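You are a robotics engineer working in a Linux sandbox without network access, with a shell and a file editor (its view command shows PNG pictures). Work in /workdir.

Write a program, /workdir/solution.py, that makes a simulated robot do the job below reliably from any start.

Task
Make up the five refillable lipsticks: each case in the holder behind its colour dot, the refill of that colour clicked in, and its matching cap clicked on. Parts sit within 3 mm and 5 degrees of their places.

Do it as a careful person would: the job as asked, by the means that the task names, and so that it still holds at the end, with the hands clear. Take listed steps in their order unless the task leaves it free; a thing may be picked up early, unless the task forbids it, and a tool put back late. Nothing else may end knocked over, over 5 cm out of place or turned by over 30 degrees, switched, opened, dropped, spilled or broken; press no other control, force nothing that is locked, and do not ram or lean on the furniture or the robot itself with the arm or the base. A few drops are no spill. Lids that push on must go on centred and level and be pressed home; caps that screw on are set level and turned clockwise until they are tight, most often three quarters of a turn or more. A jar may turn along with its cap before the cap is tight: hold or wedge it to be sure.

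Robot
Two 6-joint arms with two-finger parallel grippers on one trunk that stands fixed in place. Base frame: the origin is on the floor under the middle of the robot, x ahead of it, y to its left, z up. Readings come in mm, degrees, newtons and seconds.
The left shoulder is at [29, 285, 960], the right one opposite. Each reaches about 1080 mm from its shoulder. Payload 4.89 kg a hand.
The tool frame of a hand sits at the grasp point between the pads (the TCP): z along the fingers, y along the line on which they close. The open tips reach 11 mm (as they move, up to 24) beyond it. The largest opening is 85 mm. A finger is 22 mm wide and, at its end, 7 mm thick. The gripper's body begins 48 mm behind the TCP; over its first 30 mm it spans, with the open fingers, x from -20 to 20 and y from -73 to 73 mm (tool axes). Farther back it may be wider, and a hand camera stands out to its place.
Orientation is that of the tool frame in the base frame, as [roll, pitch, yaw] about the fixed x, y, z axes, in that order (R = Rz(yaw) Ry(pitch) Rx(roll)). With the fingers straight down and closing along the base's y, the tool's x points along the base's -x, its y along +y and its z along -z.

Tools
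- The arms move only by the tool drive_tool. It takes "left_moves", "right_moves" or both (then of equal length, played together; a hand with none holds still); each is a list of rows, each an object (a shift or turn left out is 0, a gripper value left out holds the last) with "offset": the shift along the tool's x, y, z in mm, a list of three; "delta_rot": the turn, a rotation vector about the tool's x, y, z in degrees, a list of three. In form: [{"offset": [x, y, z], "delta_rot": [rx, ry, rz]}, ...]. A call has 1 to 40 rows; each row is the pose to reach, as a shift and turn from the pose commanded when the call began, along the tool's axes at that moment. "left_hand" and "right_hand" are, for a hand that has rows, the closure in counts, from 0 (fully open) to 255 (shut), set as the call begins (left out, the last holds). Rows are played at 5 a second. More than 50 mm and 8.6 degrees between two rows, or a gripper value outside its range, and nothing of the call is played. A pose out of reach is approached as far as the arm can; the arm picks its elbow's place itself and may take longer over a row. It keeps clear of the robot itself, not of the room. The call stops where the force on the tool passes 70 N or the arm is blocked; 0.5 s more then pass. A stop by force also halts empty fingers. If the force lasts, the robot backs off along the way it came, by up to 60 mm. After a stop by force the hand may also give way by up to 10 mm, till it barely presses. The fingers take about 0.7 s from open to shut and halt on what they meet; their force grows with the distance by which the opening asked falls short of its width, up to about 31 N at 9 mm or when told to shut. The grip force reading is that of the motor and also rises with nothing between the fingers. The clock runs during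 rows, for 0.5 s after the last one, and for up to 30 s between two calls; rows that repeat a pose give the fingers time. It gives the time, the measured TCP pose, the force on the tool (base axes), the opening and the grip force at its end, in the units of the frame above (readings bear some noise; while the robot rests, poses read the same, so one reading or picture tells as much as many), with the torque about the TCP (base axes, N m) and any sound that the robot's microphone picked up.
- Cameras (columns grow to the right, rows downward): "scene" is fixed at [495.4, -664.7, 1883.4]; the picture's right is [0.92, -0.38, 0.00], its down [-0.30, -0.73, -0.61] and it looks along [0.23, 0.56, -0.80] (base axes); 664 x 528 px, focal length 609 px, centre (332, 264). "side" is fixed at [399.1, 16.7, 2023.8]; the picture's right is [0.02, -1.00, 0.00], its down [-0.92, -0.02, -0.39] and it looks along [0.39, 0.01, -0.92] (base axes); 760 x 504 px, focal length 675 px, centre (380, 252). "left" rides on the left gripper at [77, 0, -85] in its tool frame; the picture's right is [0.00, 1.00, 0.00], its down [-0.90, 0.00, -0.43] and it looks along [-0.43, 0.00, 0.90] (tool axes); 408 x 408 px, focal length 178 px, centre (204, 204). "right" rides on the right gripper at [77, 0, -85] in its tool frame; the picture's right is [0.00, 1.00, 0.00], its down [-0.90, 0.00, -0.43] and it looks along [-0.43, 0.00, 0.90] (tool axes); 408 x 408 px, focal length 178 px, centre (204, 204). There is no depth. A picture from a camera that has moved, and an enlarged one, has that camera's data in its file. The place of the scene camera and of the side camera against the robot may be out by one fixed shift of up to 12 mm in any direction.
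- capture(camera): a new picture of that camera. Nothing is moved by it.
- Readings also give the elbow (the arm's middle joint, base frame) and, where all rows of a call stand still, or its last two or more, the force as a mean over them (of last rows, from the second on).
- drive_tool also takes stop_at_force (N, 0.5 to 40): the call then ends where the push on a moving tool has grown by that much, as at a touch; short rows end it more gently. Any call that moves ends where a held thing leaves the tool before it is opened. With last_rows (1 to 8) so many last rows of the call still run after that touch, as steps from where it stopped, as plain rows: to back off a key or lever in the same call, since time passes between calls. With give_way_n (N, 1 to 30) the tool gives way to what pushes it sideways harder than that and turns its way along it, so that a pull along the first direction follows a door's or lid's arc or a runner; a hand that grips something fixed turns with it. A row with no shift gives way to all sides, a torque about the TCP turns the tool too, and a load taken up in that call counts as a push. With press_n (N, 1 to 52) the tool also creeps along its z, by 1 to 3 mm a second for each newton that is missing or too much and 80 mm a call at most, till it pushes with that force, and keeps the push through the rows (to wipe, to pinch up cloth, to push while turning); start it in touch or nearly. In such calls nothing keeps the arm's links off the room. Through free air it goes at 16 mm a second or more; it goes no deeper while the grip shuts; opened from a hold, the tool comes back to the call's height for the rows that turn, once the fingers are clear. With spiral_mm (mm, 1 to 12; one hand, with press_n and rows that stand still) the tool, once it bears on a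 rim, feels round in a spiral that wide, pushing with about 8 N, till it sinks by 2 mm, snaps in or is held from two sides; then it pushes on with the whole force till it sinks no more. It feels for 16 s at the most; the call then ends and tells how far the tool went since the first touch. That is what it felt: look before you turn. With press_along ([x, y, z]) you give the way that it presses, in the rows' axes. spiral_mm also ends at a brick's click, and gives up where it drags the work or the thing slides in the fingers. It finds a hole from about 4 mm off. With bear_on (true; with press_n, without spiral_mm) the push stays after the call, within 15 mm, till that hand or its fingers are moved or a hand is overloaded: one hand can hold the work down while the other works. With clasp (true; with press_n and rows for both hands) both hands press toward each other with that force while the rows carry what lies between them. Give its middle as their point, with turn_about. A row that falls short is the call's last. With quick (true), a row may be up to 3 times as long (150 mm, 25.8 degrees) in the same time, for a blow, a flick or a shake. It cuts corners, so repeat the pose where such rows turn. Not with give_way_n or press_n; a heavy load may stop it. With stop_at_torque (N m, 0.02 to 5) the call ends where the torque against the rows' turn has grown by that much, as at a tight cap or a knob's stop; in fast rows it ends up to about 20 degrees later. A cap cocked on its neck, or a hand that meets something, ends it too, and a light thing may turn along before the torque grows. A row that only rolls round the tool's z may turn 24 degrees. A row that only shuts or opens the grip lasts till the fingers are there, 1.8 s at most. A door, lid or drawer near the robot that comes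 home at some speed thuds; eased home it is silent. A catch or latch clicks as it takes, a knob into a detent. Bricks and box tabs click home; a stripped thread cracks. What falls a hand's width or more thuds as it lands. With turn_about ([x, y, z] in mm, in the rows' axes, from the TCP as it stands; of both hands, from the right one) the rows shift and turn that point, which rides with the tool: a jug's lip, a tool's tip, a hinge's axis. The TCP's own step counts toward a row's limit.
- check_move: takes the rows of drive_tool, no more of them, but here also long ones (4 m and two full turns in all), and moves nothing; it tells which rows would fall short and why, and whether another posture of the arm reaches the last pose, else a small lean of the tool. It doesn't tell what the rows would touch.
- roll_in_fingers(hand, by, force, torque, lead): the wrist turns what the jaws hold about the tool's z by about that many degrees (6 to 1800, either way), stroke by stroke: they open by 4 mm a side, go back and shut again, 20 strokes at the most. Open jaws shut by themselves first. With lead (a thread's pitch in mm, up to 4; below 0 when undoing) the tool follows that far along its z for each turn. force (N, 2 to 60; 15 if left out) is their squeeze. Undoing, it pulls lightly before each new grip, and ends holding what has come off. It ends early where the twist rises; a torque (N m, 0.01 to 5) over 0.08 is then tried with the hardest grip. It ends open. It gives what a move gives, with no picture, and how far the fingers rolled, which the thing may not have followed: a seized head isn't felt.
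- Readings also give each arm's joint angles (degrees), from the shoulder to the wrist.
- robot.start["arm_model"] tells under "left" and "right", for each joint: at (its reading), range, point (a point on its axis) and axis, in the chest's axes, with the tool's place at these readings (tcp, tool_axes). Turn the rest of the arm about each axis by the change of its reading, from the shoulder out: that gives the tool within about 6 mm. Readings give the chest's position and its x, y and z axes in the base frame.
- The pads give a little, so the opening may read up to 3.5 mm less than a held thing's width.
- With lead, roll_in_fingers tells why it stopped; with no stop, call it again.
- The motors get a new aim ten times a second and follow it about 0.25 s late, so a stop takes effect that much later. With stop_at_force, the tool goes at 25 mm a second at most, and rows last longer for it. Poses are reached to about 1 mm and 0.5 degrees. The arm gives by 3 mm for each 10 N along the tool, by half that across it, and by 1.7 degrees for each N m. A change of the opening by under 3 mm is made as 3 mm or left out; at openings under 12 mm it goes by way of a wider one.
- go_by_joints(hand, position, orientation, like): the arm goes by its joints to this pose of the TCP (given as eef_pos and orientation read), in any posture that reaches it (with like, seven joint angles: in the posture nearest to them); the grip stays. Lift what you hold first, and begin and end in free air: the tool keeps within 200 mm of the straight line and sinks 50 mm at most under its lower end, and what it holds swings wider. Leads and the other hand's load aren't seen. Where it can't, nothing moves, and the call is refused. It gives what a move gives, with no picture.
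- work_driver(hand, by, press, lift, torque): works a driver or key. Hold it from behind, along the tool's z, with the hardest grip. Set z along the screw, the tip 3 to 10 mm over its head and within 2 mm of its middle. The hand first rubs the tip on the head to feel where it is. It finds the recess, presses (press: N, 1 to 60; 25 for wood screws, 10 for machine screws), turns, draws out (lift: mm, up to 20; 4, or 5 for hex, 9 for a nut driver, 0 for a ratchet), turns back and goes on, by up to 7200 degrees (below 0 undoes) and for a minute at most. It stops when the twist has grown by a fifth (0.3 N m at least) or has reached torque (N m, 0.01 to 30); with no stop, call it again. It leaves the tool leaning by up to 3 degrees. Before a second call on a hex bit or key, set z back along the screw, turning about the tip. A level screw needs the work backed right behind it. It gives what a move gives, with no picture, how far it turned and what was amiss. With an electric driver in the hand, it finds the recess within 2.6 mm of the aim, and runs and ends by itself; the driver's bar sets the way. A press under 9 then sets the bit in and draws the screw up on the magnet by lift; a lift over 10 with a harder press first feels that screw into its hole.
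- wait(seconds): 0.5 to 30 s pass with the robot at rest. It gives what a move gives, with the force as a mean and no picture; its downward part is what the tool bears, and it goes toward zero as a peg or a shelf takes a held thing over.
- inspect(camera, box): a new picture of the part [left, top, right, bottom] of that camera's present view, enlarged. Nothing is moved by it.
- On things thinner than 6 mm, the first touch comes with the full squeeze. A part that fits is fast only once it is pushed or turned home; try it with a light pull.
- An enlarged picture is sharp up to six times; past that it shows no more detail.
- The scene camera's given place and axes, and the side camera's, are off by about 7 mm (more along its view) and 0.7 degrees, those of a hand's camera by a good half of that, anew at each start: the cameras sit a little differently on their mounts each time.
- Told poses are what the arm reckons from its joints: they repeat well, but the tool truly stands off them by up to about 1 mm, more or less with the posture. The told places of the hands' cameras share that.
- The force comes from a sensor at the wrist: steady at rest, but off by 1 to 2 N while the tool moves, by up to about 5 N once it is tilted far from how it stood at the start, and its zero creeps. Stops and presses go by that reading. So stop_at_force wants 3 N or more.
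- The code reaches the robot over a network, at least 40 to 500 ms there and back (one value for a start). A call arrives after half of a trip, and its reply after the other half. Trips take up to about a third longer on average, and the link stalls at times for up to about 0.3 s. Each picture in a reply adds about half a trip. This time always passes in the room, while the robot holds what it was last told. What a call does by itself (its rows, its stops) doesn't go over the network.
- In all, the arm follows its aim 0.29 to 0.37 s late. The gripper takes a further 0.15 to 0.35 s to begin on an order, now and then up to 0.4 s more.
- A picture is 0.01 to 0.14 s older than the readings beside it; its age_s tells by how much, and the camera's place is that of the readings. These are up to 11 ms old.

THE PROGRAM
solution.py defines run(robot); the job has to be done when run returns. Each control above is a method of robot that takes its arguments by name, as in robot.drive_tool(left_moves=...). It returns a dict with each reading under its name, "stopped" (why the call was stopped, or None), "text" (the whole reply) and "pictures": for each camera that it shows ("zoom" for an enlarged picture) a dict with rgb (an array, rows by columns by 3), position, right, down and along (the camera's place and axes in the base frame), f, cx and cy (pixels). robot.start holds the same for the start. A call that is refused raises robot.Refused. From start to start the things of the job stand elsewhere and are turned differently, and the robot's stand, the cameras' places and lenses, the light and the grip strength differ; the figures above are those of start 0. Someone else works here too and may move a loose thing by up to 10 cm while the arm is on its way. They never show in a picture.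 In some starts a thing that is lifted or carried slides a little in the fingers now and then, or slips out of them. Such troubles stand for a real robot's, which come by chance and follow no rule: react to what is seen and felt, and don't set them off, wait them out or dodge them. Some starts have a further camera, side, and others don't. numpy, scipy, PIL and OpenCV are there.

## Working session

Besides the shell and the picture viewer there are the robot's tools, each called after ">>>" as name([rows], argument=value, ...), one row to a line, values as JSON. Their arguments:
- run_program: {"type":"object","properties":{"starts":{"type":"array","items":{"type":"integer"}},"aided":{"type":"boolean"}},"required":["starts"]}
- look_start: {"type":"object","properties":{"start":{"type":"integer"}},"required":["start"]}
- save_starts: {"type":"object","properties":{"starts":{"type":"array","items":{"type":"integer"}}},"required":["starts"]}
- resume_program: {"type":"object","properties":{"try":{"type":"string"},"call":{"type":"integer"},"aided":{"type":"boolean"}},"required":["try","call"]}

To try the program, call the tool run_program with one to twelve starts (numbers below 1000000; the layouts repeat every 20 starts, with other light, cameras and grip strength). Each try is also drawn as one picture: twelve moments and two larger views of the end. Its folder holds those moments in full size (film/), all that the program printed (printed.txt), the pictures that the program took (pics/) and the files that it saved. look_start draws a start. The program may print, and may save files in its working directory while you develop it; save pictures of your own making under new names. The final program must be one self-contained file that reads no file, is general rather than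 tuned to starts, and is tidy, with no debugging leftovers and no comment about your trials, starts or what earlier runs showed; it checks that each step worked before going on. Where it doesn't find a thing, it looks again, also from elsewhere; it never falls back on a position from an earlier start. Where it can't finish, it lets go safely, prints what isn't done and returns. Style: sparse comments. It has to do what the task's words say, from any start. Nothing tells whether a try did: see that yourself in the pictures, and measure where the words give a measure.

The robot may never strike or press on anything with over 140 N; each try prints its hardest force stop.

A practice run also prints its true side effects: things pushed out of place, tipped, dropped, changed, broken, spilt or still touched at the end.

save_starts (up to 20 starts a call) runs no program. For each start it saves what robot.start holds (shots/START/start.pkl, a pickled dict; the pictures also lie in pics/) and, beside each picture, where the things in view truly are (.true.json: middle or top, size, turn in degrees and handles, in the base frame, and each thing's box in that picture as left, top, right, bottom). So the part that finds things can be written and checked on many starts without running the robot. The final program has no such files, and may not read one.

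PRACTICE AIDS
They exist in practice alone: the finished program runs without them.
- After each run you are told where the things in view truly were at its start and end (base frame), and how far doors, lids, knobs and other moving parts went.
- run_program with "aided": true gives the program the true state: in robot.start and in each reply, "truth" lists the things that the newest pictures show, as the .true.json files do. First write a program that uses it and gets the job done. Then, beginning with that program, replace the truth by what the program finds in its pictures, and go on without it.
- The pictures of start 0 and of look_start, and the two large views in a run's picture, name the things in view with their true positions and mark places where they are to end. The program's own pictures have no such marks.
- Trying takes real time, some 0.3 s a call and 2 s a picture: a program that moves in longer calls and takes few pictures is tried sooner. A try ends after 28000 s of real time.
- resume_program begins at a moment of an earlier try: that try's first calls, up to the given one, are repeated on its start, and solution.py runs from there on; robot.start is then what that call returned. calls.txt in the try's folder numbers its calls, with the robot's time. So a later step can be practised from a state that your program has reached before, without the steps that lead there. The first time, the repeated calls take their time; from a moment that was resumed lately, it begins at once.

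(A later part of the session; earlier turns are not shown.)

```bash
cd /workdir; cat > solution.py <<'E'
import numpy as np, pickle, time
from scipy.spatial.transform import Rotation as Rot

def run(robot):
    st = {'r': robot.start}
    def pose(h):
        r = st['r']
        return np.array(r[h+'_eef_pos']), Rot.from_euler('xyz', r[h+'_orientation'], degrees=True).as_matrix()
    def go(h, p, R, **kw):
        p0, R0 = pose(h)
        d = R0.T @ (np.array(p) - p0); rv = Rot.from_matrix(R0.T @ R).as_rotvec(degrees=True)
        n = int(max(np.linalg.norm(d)/40, np.linalg.norm(rv)/8)) + 1
        rows = [{'offset': list(d*(i+1)/n), 'delta_rot': list(rv*(i+1)/n)} for i in range(n)]
        rows.append(rows[-1])
        r = robot.drive_tool(**{h+'_moves': rows}, **kw)
        st['r'] = r
        print(r['text'], list(r.get('pictures', {})))
        return r
    def down(yaw=0, pitch=0):
        return Rot.from_euler('z', yaw, degrees=True).as_matrix() @ Rot.from_euler('y', pitch, degrees=True).as_matrix() @ np.diag([-1., 1, -1])
    r = robot.inspect(camera='scene', box=[415, 10, 585, 210]); print(r['text'], {k:v for k,v in r['pictures']['zoom'].items() if k!='rgb'}, r['pictures']['zoom']['rgb'].shape)
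    r = robot.inspect(camera='side', box=[120, 0, 340, 110]); print(r['text'], r['pictures']['zoom']['rgb'].shape)
    go('left', [800, 200, 900], down())
    r = robot.capture(camera='left'); print(r['text'])
    r = robot.inspect(camera='left', box=[104, 120, 304, 320]); print(r['text'], {k:v for k,v in r['pictures']['zoom'].items() if k!='rgb'}, r['pictures']['zoom']['rgb'].shape)
    r = robot.inspect(camera='left', box=[170, 170, 238, 238]); print(r['pictures']['zoom']['rgb'].shape)
    go('left', [770, 290, 880], down(0,-25))
    r = robot.inspect(camera='left', box=[104, 104, 304, 304])
    go('left', [810, -20, 880], down())
    r = robot.inspect(camera='left', box=[54, 54, 354, 354])
    r = robot.inspect(camera='left', box=[154, 154, 254, 254])
    go('left', [700, 200, 1000], down())
    go('right', [800, -330, 920], down())
    r = robot.inspect(camera='right', box=[104, 104, 304, 304])
    go('right', [740, -330, 900], down(0,-35))
    r = robot.inspect(camera='right', box=[104, 104, 304, 304])
    print(robot.start.get('truth'))
    print(r.keys())
E
```

```text
(no output)
```

>>> run_program(starts=[0], aided=true)

```text
start 0: the program ran to its end; ended at 19 s after 16 calls; force stops 0; side effects: none; picture: runs/002_start0/film.png
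truly, at the start (base frame, mm): red lipstick case middle [767.0, 207.0, 786.0], turned -102.0 degrees; pink lipstick case middle [767.0, 99.0, 786.0], turned -95.0 degrees; orange lipstick case middle [767.0, 315.0, 786.0], turned -88.0 degrees; purple lipstick case middle [776.0, 146.0, 786.0], turned 11.0 degrees; brown lipstick case middle [767.0, 261.0, 786.0], turned -74.0 degrees; red lipstick refill middle [785.0, -373.0, 801.0], turned -90.0 degrees; pink lipstick refill middle [829.0, -229.0, 801.0], turned -90.0 degrees; orange lipstick refill middle [829.0, -421.0, 801.0], turned -90.0 degrees; purple lipstick refill middle [829.0, -325.0, 801.0], turned -90.0 degrees; brown lipstick refill middle [785.0, -277.0, 801.0], turned -90.0 degrees; red lipstick cap middle [847.0, 99.0, 794.0], turned -80.0 degrees; pink lipstick cap middle [847.0, 261.0, 794.0], turned -86.0 degrees; orange lipstick cap middle [847.0, 153.0, 794.0], turned -92.0 degrees; purple lipstick cap middle [851.0, 300.0, 780.0], turned -138.0 degrees; brown lipstick cap middle [847.0, 207.0, 794.0], turned -104.0 degrees
truly, at the end (base frame, mm): red lipstick case middle [767.0, 207.0, 786.0], turned -102.0 degrees; pink lipstick case middle [767.0, 99.0, 786.0], turned -95.0 degrees; orange lipstick case middle [767.0, 315.0, 786.0], turned -88.0 degrees; purple lipstick case middle [776.0, 146.0, 786.0], turned 11.0 degrees; brown lipstick case middle [767.0, 261.0, 786.0], turned -74.0 degrees; red lipstick refill middle [785.0, -373.0, 801.0], turned -90.0 degrees; pink lipstick refill middle [829.0, -229.0, 801.0], turned -90.0 degrees; orange lipstick refill middle [829.0, -421.0, 801.0], turned -90.0 degrees; purple lipstick refill middle [829.0, -325.0, 801.0], turned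 -90.0 degrees; brown lipstick refill middle [785.0, -277.0, 801.0], turned -90.0 degrees; red lipstick cap middle [847.0, 99.0, 794.0], turned -80.0 degrees; pink lipstick cap middle [847.0, 261.0, 794.0], turned -86.0 degrees; orange lipstick cap middle [847.0, 153.0, 794.0], turned -92.0 degrees; purple lipstick cap middle [851.0, 300.0, 780.0], turned -138.0 degrees; brown lipstick cap middle [847.0, 207.0, 794.0], turned -104.0 degrees; eye pencil middle [969.0, -418.0, 835.0], turned -89.0 degrees
 a turn about the tool's z of: [180.0, -170.0]
chest position: [0.1, 0.0, 960.0]
chest axes: [[1.0, -0.0001, 0.0], [0.0001, 1.0, 0.0], [0.0, 0.0, 1.0]] []
[{'name': 'red lipstick case', 'centre': [767.0, 207.0, 786.0], 'size': [23.0, 23.0, 34.0], 'yaw': -102.0, 'tilt': 0, 'foot_top_z': [769.0, 803.0]}, {'name': 'pink lipstick case', 'centre': [767.0, 99.0, 786.0], 'size': [23.0, 23.0, 34.0], 'yaw': -95.0, 'tilt': 0, 'foot_top_z': [769.0, 803.0]}, {'name': 'orange lipstick case', 'centre': [767.0, 315.0, 786.0], 'size': [23.0, 23.0, 34.0], 'yaw': -88.0, 'tilt': 0, 'foot_top_z': [769.0, 803.0]}, {'name': 'purple lipstick case', 'centre': [776.0, 146.0, 786.0], 'size': [23.0, 23.0, 34.0], 'yaw': 11.0, 'tilt': 0, 'foot_top_z': [769.0, 803.0]}, {'name': 'brown lipstick case', 'centre': [767.0, 261.0, 786.0], 'size': [23.0, 23.0, 34.0], 'yaw': -74.0, 'tilt': 0, 'foot_top_z': [769.0, 803.0]}, {'name': 'red lipstick refill', 'centre': [785.0, -373.0, 801.0], 'size': [16.0, 16.0, 65.0], 'yaw': -90.0, 'tilt': 0, 'foot_top_z': [769.0, 834.0]}, {'name': 'pink lipstick refill', 'centre': [829.0, -229.0, 801.0], 'size': [16.0, 16.0, 65.0], 'yaw': -90.0, 'tilt': 0, 'foot_top_z': [769.0, 834.0]}, {'name': 'orange lipstick refill', 'centre': [829.0, -421.0, 801.0], 'size': [16.0, 16.0, 65.0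], 'yaw': -90.0, 'tilt': 0, 'foot_top_z': [769.0, 834.0]}, {'name': 'purple lipstick refill', 'centre': [829.0, -325.0, 801.0], 'size': [16.0, 16.0, 65.0], 'yaw': -90.0, 'tilt': 0, 'foot_top_z': [769.0, 834.0]}, {'name': 'brown lipstick refill', 'centre': [785.0, -277.0, 801.0], 'size': [16.0, 16.0, 65.0], 'yaw': -90.0, 'tilt': 0, 'foot_top_z': [769.0, 834.0]}, {'name': 'red lipstick cap', 'centre': [847.0, 99.0, 794.0], 'size': [23.0, 23.0, 51.0], 'yaw': -80.0, 'tilt': 0, 'foot_top_z': [769.0, 820.0]}, {'name': 'pink lipstick cap', 'centre': [847.0, 261.0, 794.0], 'size': [23.0, 23.0, 51.0], 'yaw': -86.0, 'tilt': 0, 'foot_top_z': [769.0, 820.0]}, {'name': 'orange lipstick cap', 'centre': [847.0, 153.0, 794.0], 'size': [23.0, 23.0, 51.0], 'yaw': -92.0, 'tilt': 0, 'foot_top_z': [769.0, 820.0]}, {'name': 'purple lipstick cap', 'centre': [851.0, 300.0, 780.0], 'size': [23.0, 23.0, 51.0], 'yaw': -138.0, 'tilt': 90, 'foot_top_z': [769.0, 792.0]}, {'name': 'brown lipstick cap', 'centre': [847.0, 207.0, 794.0], 'size': [23.0, 23.0, 51.0], 'yaw': -104.0, 'tilt': 0, 'foot_top_z': [769.0, 820.0]}]
dict_keys(['stopped', 'text', '2.04 times; it has an f, cx and cy of its own', 'truth', 'pictures'])
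```

```bash
cd /workdir; ls -R runs | head -60; cut -c1-400 runs/002_start0/printed.txt | head -90; cat runs/002_start0/calls.txt | cut -c1-200
```

```text
runs:
002_start0

runs/002_start0:
calls.txt
film
film.png
pics
printed.txt
solution.py

runs/002_start0/film:
00_0s.png
01_0s.png
02_6s.png
03_6s.png
04_6s.png
05_12s.png
06_12s.png
07_18s.png
08_18s.png
09_18s.png
10_19s.png
11_19s.png

runs/002_start0/pics:
000_left.json
000_left.png
000_right.json
000_right.png
000_scene.json
000_scene.png
000_side.json
000_side.png
001_zoom.json
001_zoom.png
002_zoom.json
002_zoom.png
004_left.json
004_left.png
005_zoom.json
005_zoom.png
006_zoom.json
006_zoom.png
009_zoom.json
009_zoom.png
011_zoom.json
011_zoom.png
012_zoom.json
012_zoom.png
016_zoom.json
016_zoom.png
019_zoom.json
019_zoom.png
2.64 times; it has an f, cx and cy of its own {'position': array([ 495.4, -664.7, 1883.4]), 'right': array([ 0.9236, -0.3833,  0.    ]), 'down': array([-0.305 , -0.735 , -0.6056]), 'along': array([ 0.2321,  0.5593, -0.7958]), 'f': 1608.9, 'cx': -111.5, 'cy': 670.6, 'age_s': 0.084} (528, 664, 3)
3.45 times; it has an f, cx and cy of its own (504, 760, 3)
t: 3.4
left_eef_pos: [799.9, 200.8, 900.5]
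left_orientation: [-180.0, 0.0, 179.9]
left_contact_force: [0.0, 0.0, -0.1]
left_moment: [0.01, 0.0, 0.0]
left_finger_gap: 85.1
left_grasp_force: 0.1
left_joint angles: [6.5, 43.0, 0.0, 66.1, 109.1, 90.0, 6.4]
left_elbow: [347.2, 379.9, 1271.0]
right_eef_pos: [384.9, -619.6, 1034.0]
right_orientation: [-179.9, 0.2, 180.0]
right_contact_force: [-0.1, -0.1, 0.6]
right_moment: [0.0, 0.0, 0.01]
right_finger_gap: 85.1
right_grasp_force: 0.1
right_joint angles: [-52.2, -17.2, 0.0, 120.5, 103.5, 89.9, -52.2]
right_elbow: [-11.0, -317.0, 1365.9]
left joints allow a turn about the tool's z of: [180.0, -160.0]
chest position: [0.1, 0.0, 960.0]
chest axes: [[1.0, 0.0, 0.0001], [0.0, 1.0, 0.0], [-0.0001, 0.0, 1.0]] []
taken
2.04 times; it has an f, cx and cy of its own {'position': array([722.4, 200.4, 985.8]), 'right': array([2.1e-03, 1.0e+00, 9.0e-04]), 'down': array([ 0.9026, -0.0022,  0.4304]), 'along': array([ 4.304e-01, -1.000e-04, -9.026e-01]), 'f': 363.1, 'cx': 204.0, 'cy': 171.4, 'age_s': 0.085} (408, 408, 3)
(408, 408, 3)
t: 6.2
left_eef_pos: [769.3, 290.1, 879.5]
left_orientation: [179.9, 25.1, -180.0]
left_contact_force: [1.6, 0.0, 0.8]
left_moment: [0.01, 0.25, 0.03]
left_finger_gap: 85.1
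left_grasp_force: 0.2
left_joint angles: [-0.3, 32.1, 0.0, 100.3, 157.4, 90.0, -0.3]
left_elbow: [286.0, 414.0, 1319.9]
right_eef_pos: [385.1, -619.3, 1034.0]
right_orientation: [-179.9, 0.2, 180.0]
right_contact_force: [0.0, -0.4, 0.7]
right_moment: [0.03, 0.04, 0.01]
right_finger_gap: 85.1
right_grasp_force: 0.0
right_joint angles: [-52.2, -17.2, 0.0, 120.5, 103.5, 89.9, -52.2]
right_elbow: [-11.0, -317.0, 1365.9]
left joints allow a turn about the tool's z of: [170.0, -170.0]
chest position: [0.1, 0.0, 960.0]
chest axes: [[1.0, 0.0001, 0.0], [-0.0001, 1.0, 0.0], [0.0, 0.0, 1.0]] []
t: 9.1
left_eef_pos: [810.7, -21.1, 880.5]
left_orientation: [-180.0, -0.1, -179.9]
left_contact_force: [0.1, 0.0, 0.1]
left_moment: [-0.01, 0.02, 0.0]
left_finger_gap: 85.1
left_grasp_force: 0.1
left_joint angles: [21.6, 60.9, 0.0, 35.6, 96.4, 90.0, 21.6]
left_elbow: [403.0, 276.9, 1167.0]
right_eef_pos: [385.1, -619.5, 1033.8]
right_orientation: [-179.9, 0.2, 179.9]
right_contact_force: [-0.5, 0.0, 0.3]
right_moment: [0.0, -0.05, -0.02]
right_finger_gap: 85.1
right_grasp_force: 0.0
right_joint angles: [-52.2, -17.1, 0.0, 120.5, 103.6, 89.9, -52.1]
right_elbow: [-11.0, -317.0, 1365.9]
left joints allow a turn about the tool's z of: [190.0, -150.0]
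chest position: [0.1, 0.0, 960.0]
chest axes: [[1.0, -0.0001, 0.0001], [0.0001, 1.0, -0.0001], [-0.0001, 0.0001, 1.0]] []
t: 12.2
left_eef_pos: [699.8, 200.9, 999.7]
left_orientation: [-179.9, -0.1, -179.9]
left_contact_force: [0.4, -0.4, 0.1]
left_moment: [0.07, 0.06, -0.01]
left_finger_gap: 85.1
left_grasp_force: 0.0
left_joint angles: [7.4, 25.7, 0.0, 79.2, 104.9, 89.9, 7.5]
left_elbow: [242.0, 389.0, 1343.2]
right_eef_pos: [385.1, -619.6, 1033.8]
right_orientation: [-179.9, 0.2, 180.0]
right_contact_force: [-0.1, 0.1, 0.1]
right_moment: [-0.03, 0.0, -0.02]
right_finger_gap: 85.1
right_grasp_force: 0.0
right_joint angles: [-52.2, -17.2, 0.0, 120.5, 103.5, 89.9, -52.2]
right_elbow: [-11.0, -317.0, 1365.9]
left joints allow a turn about the tool's z of: [180.0, -160.0]
chest position: [0.1, 0.0, 960.0]
chest axes: [[1.0, 0.0001, 0.0], [-0.0001, 1.0, 0.0001], [0.0, -0.0001, 1.0]] []
t: 15.8
left_eef_pos: [700.0, 200.8, 999.7]
left_orientation: [-179.9, -0.1, -179.9]
left_contact_force: [0.2, -0.2, 0.3]
left_moment: [0.04, 0.03, -0.01]
1 0.2 s inspect
2 0.5 s inspect
3 3.4 s drive_tool
4 3.6 s capture
5 3.9 s inspect
6 4.2 s inspect
7 6.2 s drive_tool
8 6.4 s inspect
9 9.1 s drive_tool
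10 9.3 s inspect
11 9.7 s inspect
12 12.2 s drive_tool
13 15.8 s drive_tool
14 16.0 s inspect
15 18.2 s drive_tool
16 18.4 s inspect
```

```bash
cd /workdir; cat > mont.py <<'E'
import sys
from PIL import Image, ImageDraw
def mont(out, files, cols=3, size=None):
    ims=[Image.open(f).convert('RGB') for f in files]
    if size: ims=[im.resize((size,int(size*im.height/im.width)),Image.LANCZOS) for im in ims]
    w=max(i.width for i in ims); h=max(i.height for i in ims)
    W=Image.new('RGB',(w*cols,h*((len(ims)+cols-1)//cols)))
    for k,(im,f) in enumerate(zip(ims,files)):
        ImageDraw.Draw(im).text((2,2),f.split('/')[-1][:-4],fill=(255,255,0))
        W.paste(im,((k%cols)*w,(k//cols)*h))
    W.save(out)
if __name__=='__main__':
    mont(sys.argv[1],sys.argv[4:],int(sys.argv[2]),int(sys.argv[3]))
E
P=runs/002_start0/pics; python3 mont.py v/a.png 2 0 $P/001_zoom.png $P/002_zoom.png; python3 mont.py v/b.png 4 0 $P/004_left.png $P/005_zoom.png $P/006_zoom.png $P/009_zoom.png $P/011_zoom.png $P/012_zoom.png $P/016_zoom.png $P/019_zoom.png
```

```text
(no output)
```

View /workdir/v/a.png

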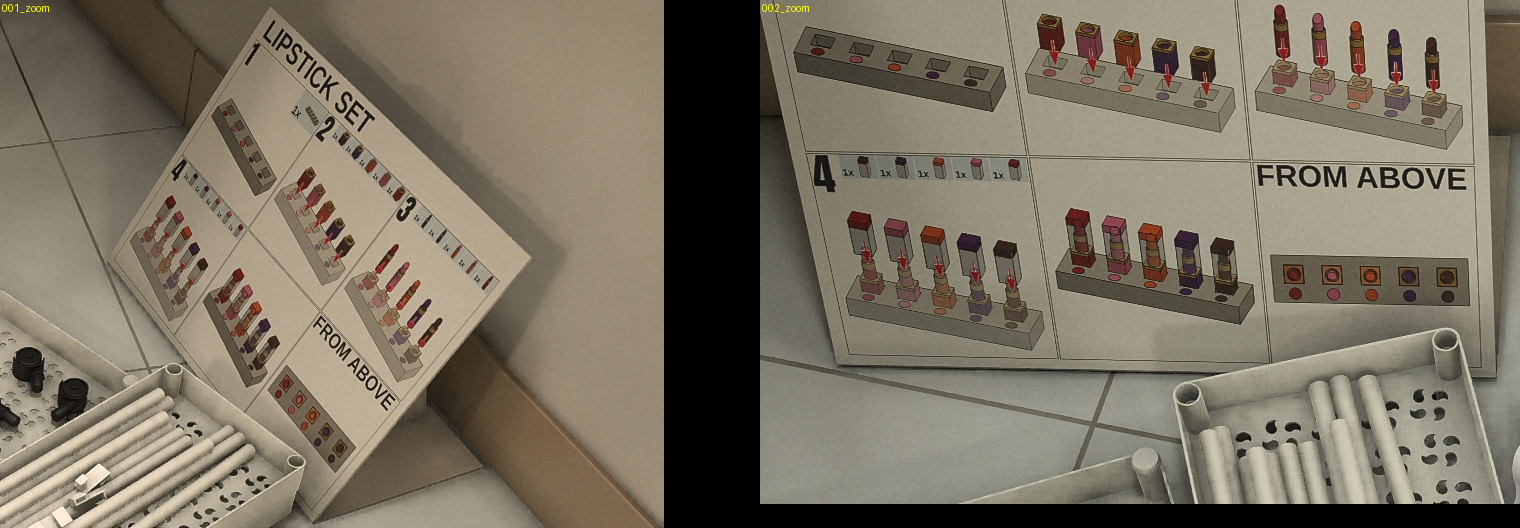

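View /workdir/v/b.png

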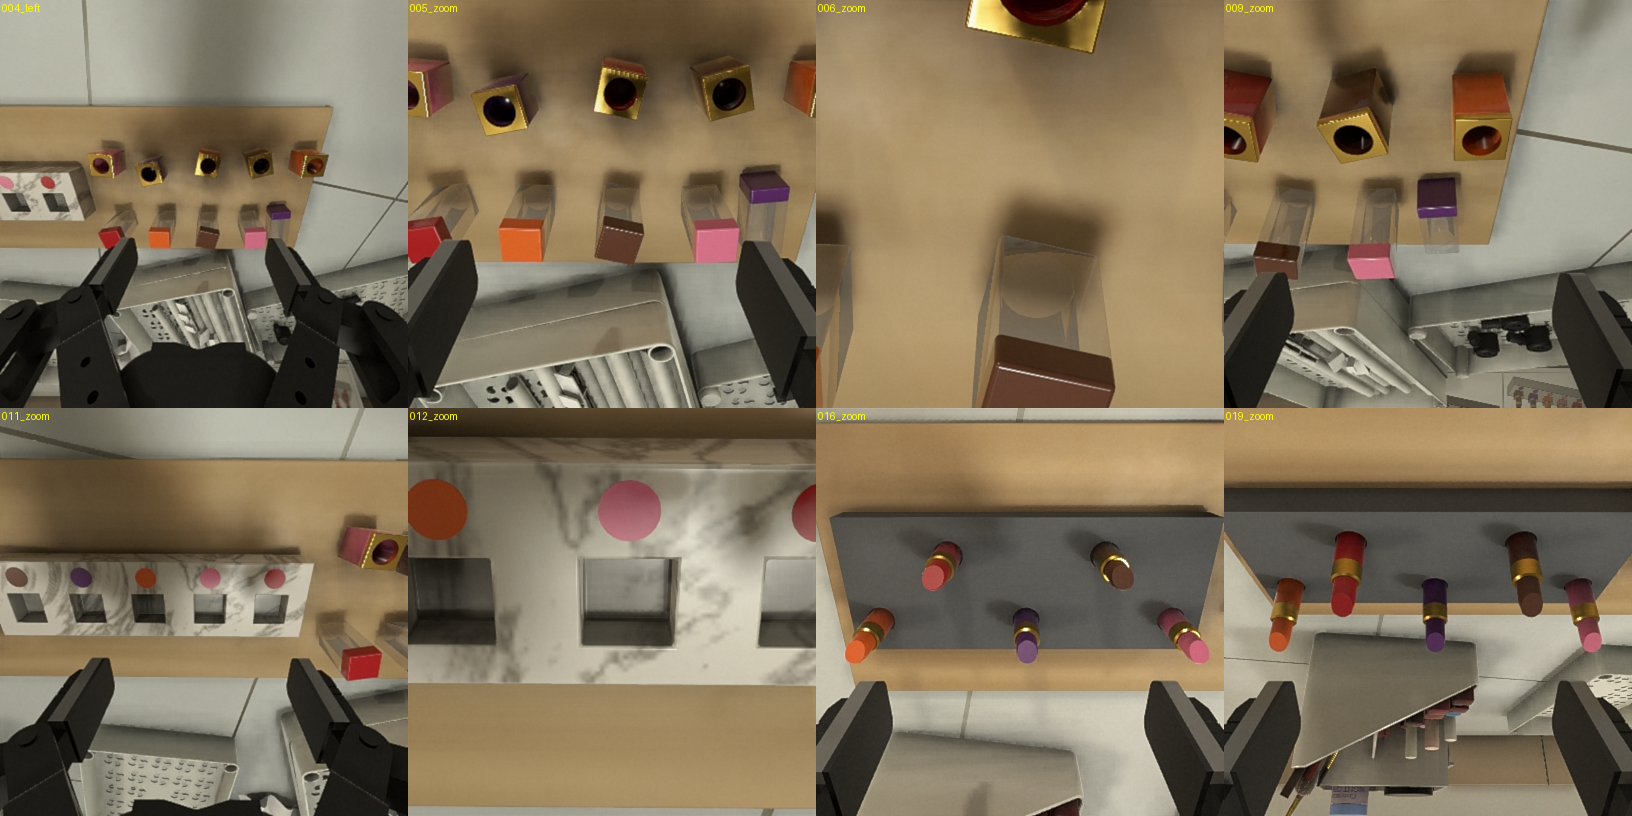

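```bash
cd /workdir; cat > devlib.py <<'E'
import numpy as np, pickle, time
from scipy.spatial.transform import Rotation as Rot
def Rz(a): return Rot.from_euler('z', a, degrees=True).as_matrix()
def Ry(a): return Rot.from_euler('y', a, degrees=True).as_matrix()
def Rx(a): return Rot.from_euler('x', a, degrees=True).as_matrix()
def down(yaw=0, lean=0):
    # lean>0: fingers point away from the camera side (camera underneath)
    return Rz(yaw) @ Ry(-lean) @ np.diag([-1., 1, -1])
class Dev:
    def __init__(s, robot):
        s.robot=robot; s.r=robot.start; s.log=[]; s.cmd={}
    def pose(s,h):
        return np.array(s.r[h+'_eef_pos']), Rot.from_euler('xyz', s.r[h+'_orientation'], degrees=True).as_matrix()
    def say(s,h,tag=''):
        r=s.r
        extra={k:v for k,v in r.items() if not k.startswith(('left','right','chest')) and k not in('text','pictures','truth','t','stopped','arm_model')}
        print(tag,'t',r['t'],h,r[h+'_eef_pos'],r[h+'_orientation'],'F',r[h+'_contact_force'],'M',r[h+'_moment'],'gap',r[h+'_finger_gap'],r[h+'_grasp_force'],'stop',r['stopped'],extra)
    def go(s,h,p,R=None,hand=None,step=40,hold=1,tag='',**kw):
        p0,R0=s.pose(h)
        if R is None: R=R0
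        d=R0.T@(np.array(p,float)-p0); rv=Rot.from_matrix(R0.T@R).as_rotvec(degrees=True)
        n=int(max(np.linalg.norm(d)/step,np.linalg.norm(rv)/8))+1
        rows=[{'offset':list(d*(i+1)/n),'delta_rot':list(rv*(i+1)/n)} for i in range(n)]
        rows+= [rows[-1]]*hold
        if hand is not None: kw[h+'_hand']=int(hand)
        s.r=s.robot.drive_tool(**{h+'_moves':rows},**kw); s.say(h,tag); return s.r
    def grip(s,h,c,n=5):
        s.r=s.robot.drive_tool(**{h+'_moves':[{}]*n,h+'_hand':int(c)}); s.say(h,'grip %d'%c)
    def shot(s,h,box=None,tag=''):
        r=s.robot.inspect(camera=h,box=[int(b) for b in box]) if box is not None else s.robot.capture(camera=h)
        pic=r['pictures']['zoom' if box is not None else h]
        s.log.append(dict(pic=pic,hand=h,tag=tag,state={k:v for k,v in s.r.items() if k not in('pictures','text')},truth=r.get('truth')))
        return pic
    def zoom(s,h,P,half,tag=''):
        p,R=s.pose(h); c=R.T@(np.array(P,float)-p)-[77.4,0,-85.2]
        u=204+178*c[1]/(c@[-.43,0,.903]); v=204+178*(c@[-.903,0,-.43])/(c@[-.43,0,.903])
        u=np.clip(u,half,408-half); v=np.clip(v,half,408-half)
        return s.shot(h,[u-half,v-half,u+half,v+half],tag)
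    def save(s,name='log.pkl'):
        pickle.dump(s.log,open(name,'wb'))
E
cat > solution.py <<'E'
import sys; sys.path.insert(0,'/workdir')
from devlib import *
def run(robot):
    D=Dev(robot)
    D.go('left',[700,207,860],down(0,35))
    D.go('left',[740,207,835],down(0,35))
    D.zoom('left',[767,207,786],45,'case side')
    D.zoom('left',[847,207,794],34,'cap side')
    D.zoom('left',[851,300,780],34,'cap lying')
    D.go('left',[740,207,900],down(0,0))
    D.go('left',[835,207,850],down(0,0))
    D.zoom('left',[767,207,803],34,'case top')
    D.zoom('left',[847,207,794],50,'cap top')
    D.go('left',[835,300,850],down(0,0))
    D.zoom('left',[851,300,780],50,'cap lying')
    D.go('left',[870,36,860],down(0,0))
    D.zoom('left',[815,36,796],40,'pocket')
    D.go('left',[650,200,900],down(0,0))
    for c in (0,150,190,255):
        D.grip('left',c)
        D.shot('left',[104,180,304,380],'fingers')
    D.go('right',[700,-373,900],down(0,35))
    D.go('right',[745,-373,850],down(0,35))
    D.zoom('right',[785,-373,810],50,'refill')
    D.zoom('right',[829,-325,810],34,'refill')
    D.go('right',[745,-373,900],down(0,0))
    D.go('right',[855,-373,870],down(0,0))
    D.zoom('right',[785,-373,830],34,'refill top')
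    D.save()
E
```

```text
(no output)
```

>>> run_program(starts=[0], aided=true)

```text
start 0: the program ran to its end; ended at 38 s after 29 calls; force stops 0; side effects: none; picture: runs/003_start0/film.png
truly, at the start (base frame, mm): red lipstick case middle [767.0, 207.0, 786.0], turned -102.0 degrees; pink lipstick case middle [767.0, 99.0, 786.0], turned -95.0 degrees; orange lipstick case middle [767.0, 315.0, 786.0], turned -88.0 degrees; purple lipstick case middle [776.0, 146.0, 786.0], turned 11.0 degrees; brown lipstick case middle [767.0, 261.0, 786.0], turned -74.0 degrees; red lipstick refill middle [785.0, -373.0, 801.0], turned -90.0 degrees; pink lipstick refill middle [829.0, -229.0, 801.0], turned -90.0 degrees; orange lipstick refill middle [829.0, -421.0, 801.0], turned -90.0 degrees; purple lipstick refill middle [829.0, -325.0, 801.0], turned -90.0 degrees; brown lipstick refill middle [785.0, -277.0, 801.0], turned -90.0 degrees; red lipstick cap middle [847.0, 99.0, 794.0], turned -80.0 degrees; pink lipstick cap middle [847.0, 261.0, 794.0], turned -86.0 degrees; orange lipstick cap middle [847.0, 153.0, 794.0], turned -92.0 degrees; purple lipstick cap middle [851.0, 300.0, 780.0], turned -138.0 degrees; brown lipstick cap middle [847.0, 207.0, 794.0], turned -104.0 degrees
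truly, at the end (base frame, mm): red lipstick case middle [767.0, 207.0, 786.0], turned -102.0 degrees; pink lipstick case middle [767.0, 99.0, 786.0], turned -95.0 degrees; orange lipstick case middle [767.0, 315.0, 786.0], turned -88.0 degrees; purple lipstick case middle [776.0, 146.0, 786.0], turned 11.0 degrees; brown lipstick case middle [767.0, 261.0, 786.0], turned -74.0 degrees; red lipstick refill middle [785.0, -373.0, 801.0], turned -90.0 degrees; pink lipstick refill middle [829.0, -229.0, 801.0], turned -90.0 degrees; orange lipstick refill middle [829.0, -421.0, 801.0], turned -90.0 degrees; purple lipstick refill middle [829.0, -325.0, 801.0], turned -90.0 degrees; brown lipstick refill middle [785.0, -277.0, 801.0], turned -90.0 degrees; red lipstick cap middle [847.0, 99.0, 794.0], turned -80.0 degrees; pink lipstick cap middle [847.0, 261.0, 794.0], turned -86.0 degrees; orange lipstick cap middle [847.0, 153.0, 794.0], turned -92.0 degrees; purple lipstick cap middle [851.0, 300.0, 780.0], turned -138.0 degrees; brown lipstick cap middle [847.0, 207.0, 794.0], turned -104.0 degrees; eye pencil middle [969.0, -418.0, 835.0], turned -89.0 degrees
 t 2.6 left [699.5, 207.0, 860.9] [179.7, 34.9, 179.8] F [1.0, -0.4, 1.4] M [0.05, 0.23, 0.09] gap 85.1 0.0 stop None {}
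 t 4.1 left [740.4, 206.8, 833.9] [-179.5, 35.2, -179.8] F [1.6, -0.3, 1.6] M [0.03, 0.31, 0.07] gap 85.1 0.1 stop None {}
 t 7.1 left [740.4, 207.4, 901.0] [179.8, 0.2, -180.0] F [0.8, 0.0, 0.3] M [0.0, 0.11, 0.0] gap 85.1 0.1 stop None {}
 t 8.7 left [834.2, 206.8, 849.0] [-179.8, -0.3, -180.0] F [0.4, 0.2, 0.3] M [-0.04, 0.05, 0.0] gap 85.1 0.0 stop None {}
 t 11.0 left [834.8, 300.3, 850.6] [179.8, 0.0, -180.0] F [0.5, -0.2, 0.7] M [0.02, 0.06, 0.0] gap 85.1 0.1 stop None {}
 t 14.6 left [870.7, 36.5, 860.1] [179.7, 0.0, -180.0] F [0.2, -0.1, -0.2] M [0.01, 0.04, -0.02] gap 85.1 0.1 stop None {}
 t 18.3 left [650.1, 199.6, 898.8] [-179.8, -0.2, -180.0] F [0.0, -0.4, 0.2] M [0.06, -0.02, -0.01] gap 85.1 0.0 stop None {}
grip 0 t 20.2 left [649.7, 198.6, 899.1] [-179.8, -0.2, 179.9] F [0.4, -0.5, 0.0] M [0.07, 0.05, -0.01] gap 85.1 0.1 stop None {}
grip 150 t 23.1 left [649.7, 198.6, 899.1] [-179.8, -0.2, 179.9] F [0.3, 0.0, 0.2] M [0.0, 0.04, -0.01] gap 34.7 0.0 stop None {}
grip 190 t 26.1 left [649.7, 198.6, 899.1] [-179.8, -0.2, 179.9] F [0.5, 0.0, 0.4] M [0.0, 0.07, -0.01] gap 22.1 0.1 stop None {}
grip 255 t 28.6 left [649.7, 198.6, 899.1] [-179.8, -0.2, 179.9] F [0.4, -0.2, 0.0] M [0.04, 0.04, -0.01] gap 0.0 25.0 stop None {}
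 t 32.1 right [699.5, -372.6, 900.0] [-179.8, 34.7, 180.0] F [-1.6, -0.4, -1.6] M [0.07, -0.3, 0.03] gap 85.1 0.0 stop None {}
 t 33.5 right [745.4, -373.8, 850.0] [179.8, 35.2, -179.8] F [-1.5, 0.0, -2.1] M [0.05, -0.33, 0.01] gap 85.1 0.0 stop None {}
 t 36.2 right [745.2, -372.4, 899.7] [180.0, 0.0, 180.0] F [-0.2, 0.1, 0.8] M [0.01, 0.0, -0.02] gap 85.1 0.0 stop None {}
 t 37.9 right [854.3, -373.6, 870.5] [180.0, 0.0, 180.0] F [0.1, -0.1, 0.6] M [0.02, 0.02, -0.02] gap 85.1 0.0 stop None {}
```

```bash
cd /workdir; ls runs/003_start0; P=runs/003_start0/pics; python3 mont.py v/b.png 4 0 $P/*zoom.png
```

```text
calls.txt
film
film.png
log.pkl
pics
printed.txt
solution.py
```

View /workdir/v/b.png

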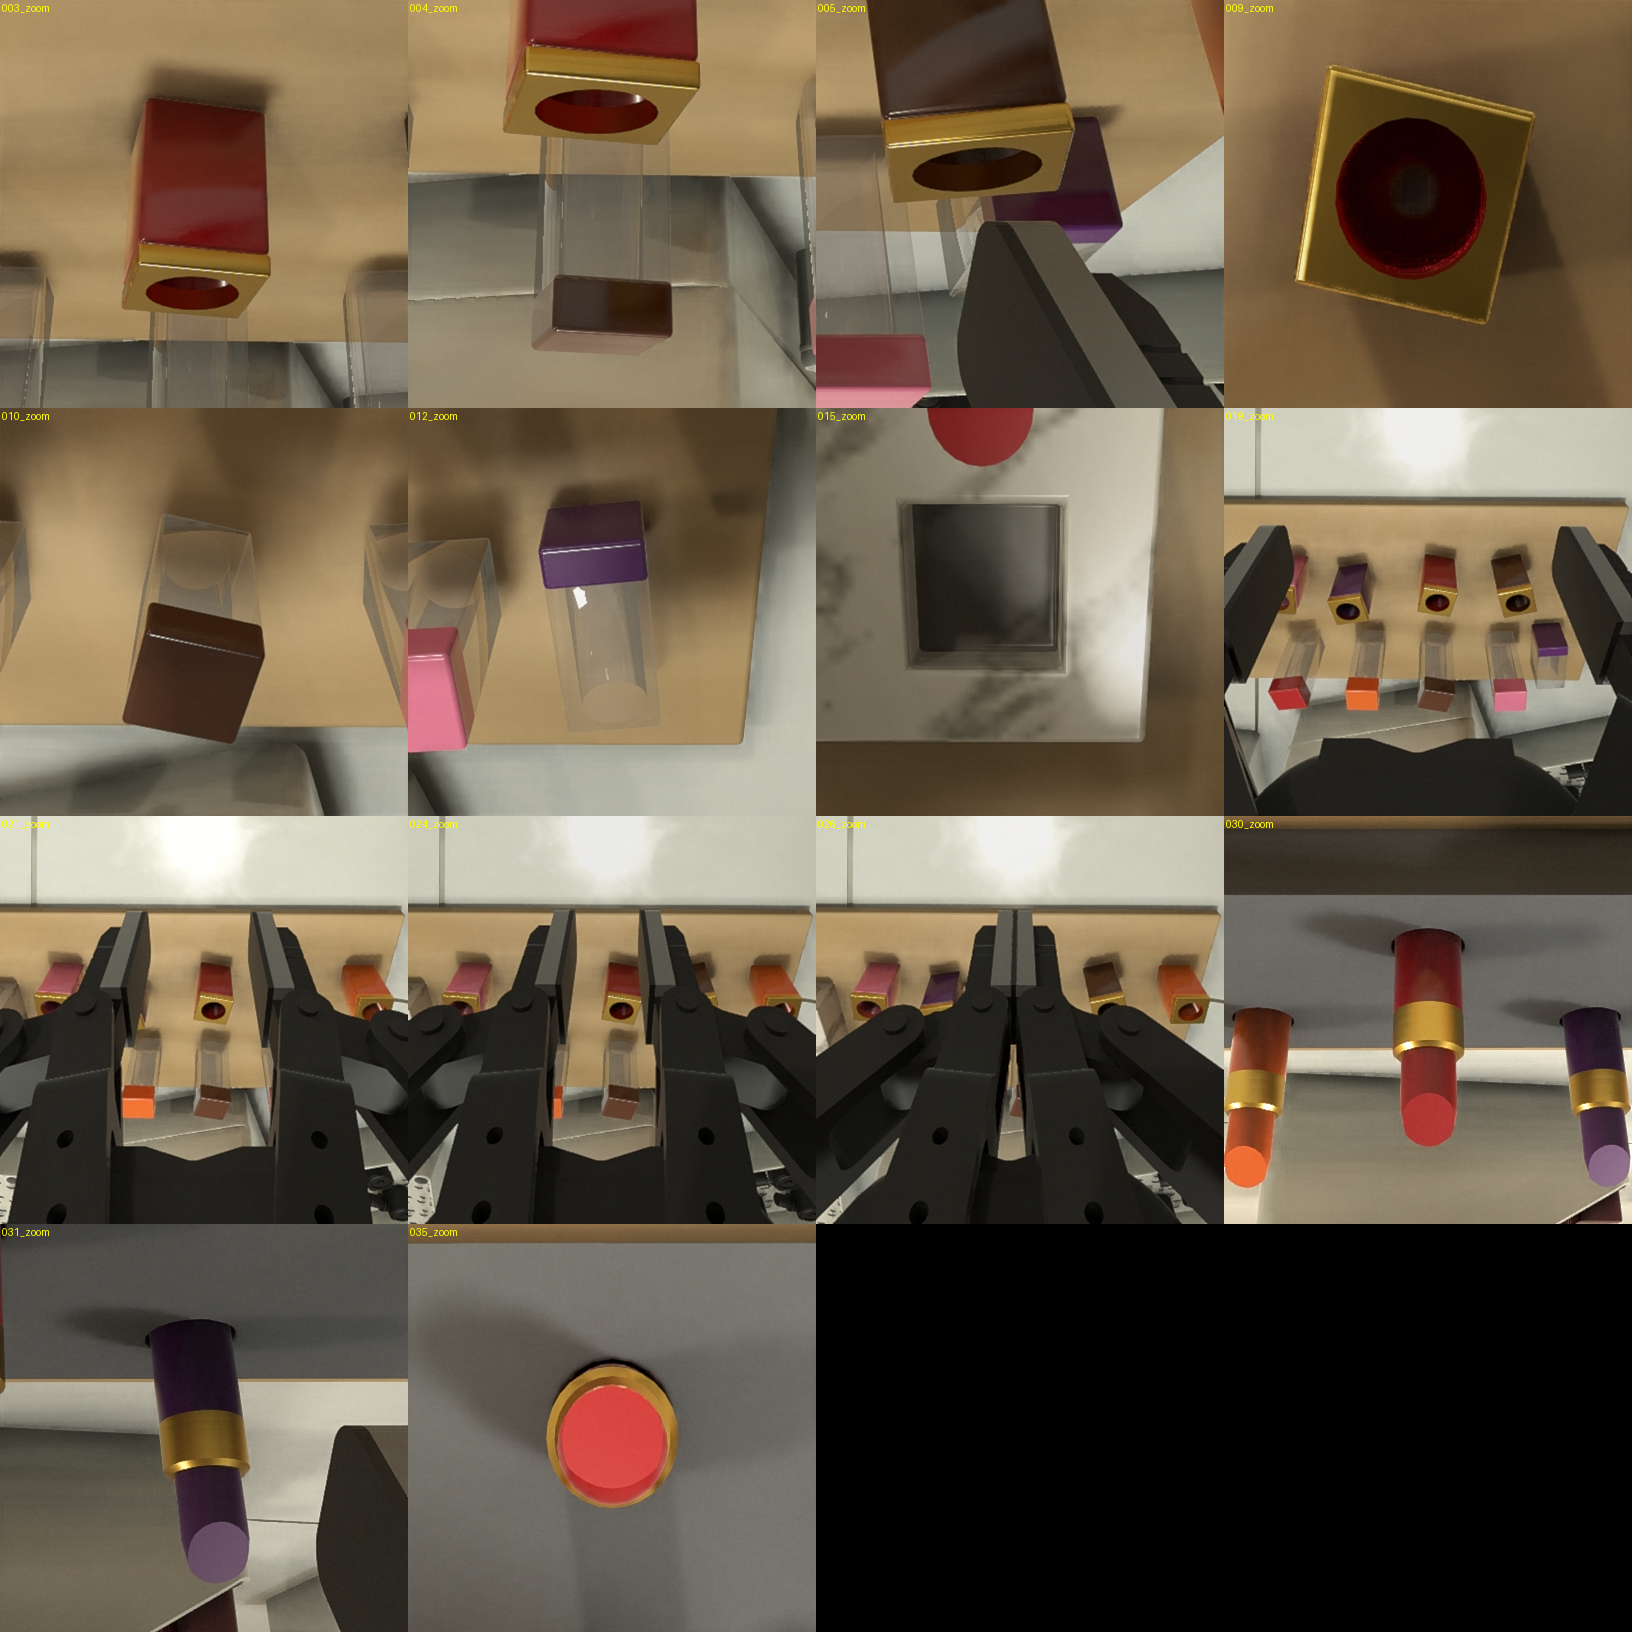

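```bash
cd /workdir; cat >> devlib.py <<'E'

def rodr(v):
    a=np.linalg.norm(v)
    if a<1e-12: return np.eye(3)
    k=v/a; K=np.array([[0,-k[2],k[1]],[k[2],0,-k[0]],[-k[1],k[0],0]])
    return np.eye(3)+np.sin(a)*K+(1-np.cos(a))*K@K
class Kin:
    def __init__(s,start,h):
        m=start['arm_model'][h]; C=np.array(start['chest axes']).T; o=np.array(start['chest position'])
        s.j=[i for i,r in enumerate(m['range']) if r[1]>r[0]]
        s.at=np.array(m['at'])[s.j]; s.rng=np.array(m['range'])[s.j]
        s.pt=np.array(m['point'])[s.j]@C.T+o; s.ax=np.array(m['axis'])[s.j]@C.T; s.ax/=np.linalg.norm(s.ax,axis=1)[:,None]
        s.p=C@np.array(m['tcp'])+o; s.R=C@np.array(m['tool_axes']).T
    def fk(s,q):
        R=np.eye(3); t=np.zeros(3); P=[];A=[]
        for a,p,d in zip(s.ax,s.pt,np.radians(q-s.at)):
            P.append(R@p+t);A.append(R@a)
            E=rodr(a*d); t=t+R@(p-E@p); R=R@E
        return R@s.p+t,R@s.R,np.array(P),np.array(A)
    def ik(s,p,R,q):
        q=np.array(q,float)
        for it in range(60):
            p0,R0,P,A=s.fk(q)
            e=np.r_[p-p0,200*Rot.from_matrix(R@R0.T).as_rotvec()]
            if np.linalg.norm(e)<.05: return q
            J=np.c_[np.cross(A,p0-P),200*A].T
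            dq=np.degrees(np.linalg.solve(J.T@J+25*np.eye(6),J.T@e))
            q+=dq*min(1,20/np.abs(dq).max())
            q[2]=max(q[2],1)
        return None
E
cat > /tmp/reach.py <<'E'
import sys; sys.path.insert(0,'/workdir')
from devlib import *
st=pickle.load(open('/workdir/shots/0/start.pkl','rb'))
K={h:Kin(st,h) for h in('left','right')}
q=K['left'].ik(np.array([769.3, 290.1, 879.5]),down(0,25),K['left'].at); print(q)
np.set_printoptions(precision=0,suppress=True)
for h,pts in (('left',[(866,-18),(866,-64),(866,-110),(866,-156),(866,-202),(816,-152),(897,49),(766,-202)]),('right',[(866,182),(866,136),(866,90),(866,44),(816,182),(766,132),(716,182)])):
  for x,y in pts:
    out=[]
    rad=np.degrees(np.arctan2(y-(420 if h=='left' else -420),x-60))
    for yaw in (0,rad):
      for z in (830,900):
        for lean in range(0,60,5):
            q=K[h].ik(np.array([x,y,z]),down(yaw,lean),K[h].at)
            if q is not None and q[2]>15: out.append((round(yaw),z,lean)); break
        else: out.append((round(yaw),z,None))
    print(h,x,y,out)
E
python3 /tmp/reach.py
```

```text
[ -0.39627112  32.01406212 100.27360235 157.28981987  89.83590698
  -0.34421513]
left 866 -18 [(0, 830, 5), (0, 900, 5), (-29, 830, 5), (-29, 900, 5)]
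left 866 -64 [(0, 830, 10), (0, 900, 15), (-31, 830, 10), (-31, 900, 10)]
left 866 -110 [(0, 830, 15), (0, 900, 20), (-33, 830, 15), (-33, 900, 15)]
left 866 -156 [(0, 830, 25), (0, 900, 30), (-36, 830, 20), (-36, 900, 25)]
left 866 -202 [(0, 830, 40), (0, 900, 45), (-38, 830, 30), (-38, 900, 30)]
left 816 -152 [(0, 830, 15), (0, 900, 15), (-37, 830, 10), (-37, 900, 15)]
left 897 49 [(0, 830, 5), (0, 900, 5), (-24, 830, 5), (-24, 900, 5)]
left 766 -202 [(0, 830, 10), (0, 900, 15), (-41, 830, 10), (-41, 900, 10)]
right 866 182 [(0, 830, 35), (0, 900, 35), (37, 830, 25), (37, 900, 30)]
right 866 136 [(0, 830, 20), (0, 900, 25), (35, 830, 20), (35, 900, 20)]
right 866 90 [(0, 830, 15), (0, 900, 15), (32, 830, 10), (32, 900, 15)]
right 866 44 [(0, 830, 5), (0, 900, 10), (30, 830, 5), (30, 900, 10)]
right 816 182 [(0, 830, 20), (0, 900, 20), (39, 830, 15), (39, 900, 20)]
right 766 132 [(0, 830, 0), (0, 900, 0), (38, 830, 0), (38, 900, 0)]
right 716 182 [(0, 830, 0), (0, 900, 0), (43, 830, 0), (43, 900, 0)]
```

```bash
cd /workdir; cat >> devlib.py <<'E'
CAM=np.array([77.4,0,-85.2])
def view_pose(T,dist,yaw,lean,tilt=0):
    R=down(yaw,lean); d=np.array([-np.sin(np.radians(tilt)),0,np.cos(np.radians(tilt))])
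    return np.array(T,float)-R@(CAM+dist*d),R
E
cat > solution.py <<'E'
import sys; sys.path.insert(0,'/workdir')
from devlib import *
def run(robot):
    D=Dev(robot)
    tr={t['name']:t for t in robot.start['truth']}
    c=np.array(tr['red lipstick refill']['centre'])+[22,313,-5]
    for h,sg in (('left',1),('right',-1)):
        K=Kin(robot.start,h)
        T=c+[0,46*sg,0]
        for yaw,lean,tilt,dist in ((0,0,25,190),(0,0,0,170),(0,25,25,190),(0,0,35,260),(70*sg,0,15,180),(140*sg,0,15,180),(140*sg,-25,15,180),(-70*sg,0,15,180),(-70*sg,20,25,180),(0,-10,25,180)):
            p,R=view_pose(T,dist,yaw,lean,tilt)
            q=K.ik(p,R,np.array(D.r[h+'_joint angles'])[K.j])
            if q is None or q[2]<12: print('skip',yaw,lean); continue
            if yaw==-70*sg and lean==0: D.go(h,*view_pose(T,200,0,0,25))
            D.go(h,p,R,hold=2)
            D.zoom(h,T,100,'holder')
        D.go(h,[c[0]-260,c[1]+330*sg,900],down(0,0))
        for cnt in (0,100,170,255):
            D.grip(h,cnt)
            D.shot(h,[104,180,304,380],'fingers')
        D.zoom(h,D.pose(h)[0]+[0,0,-10],34,'tips')
        D.grip(h,0)
    D.save()
E
```

```text
(no output)
```

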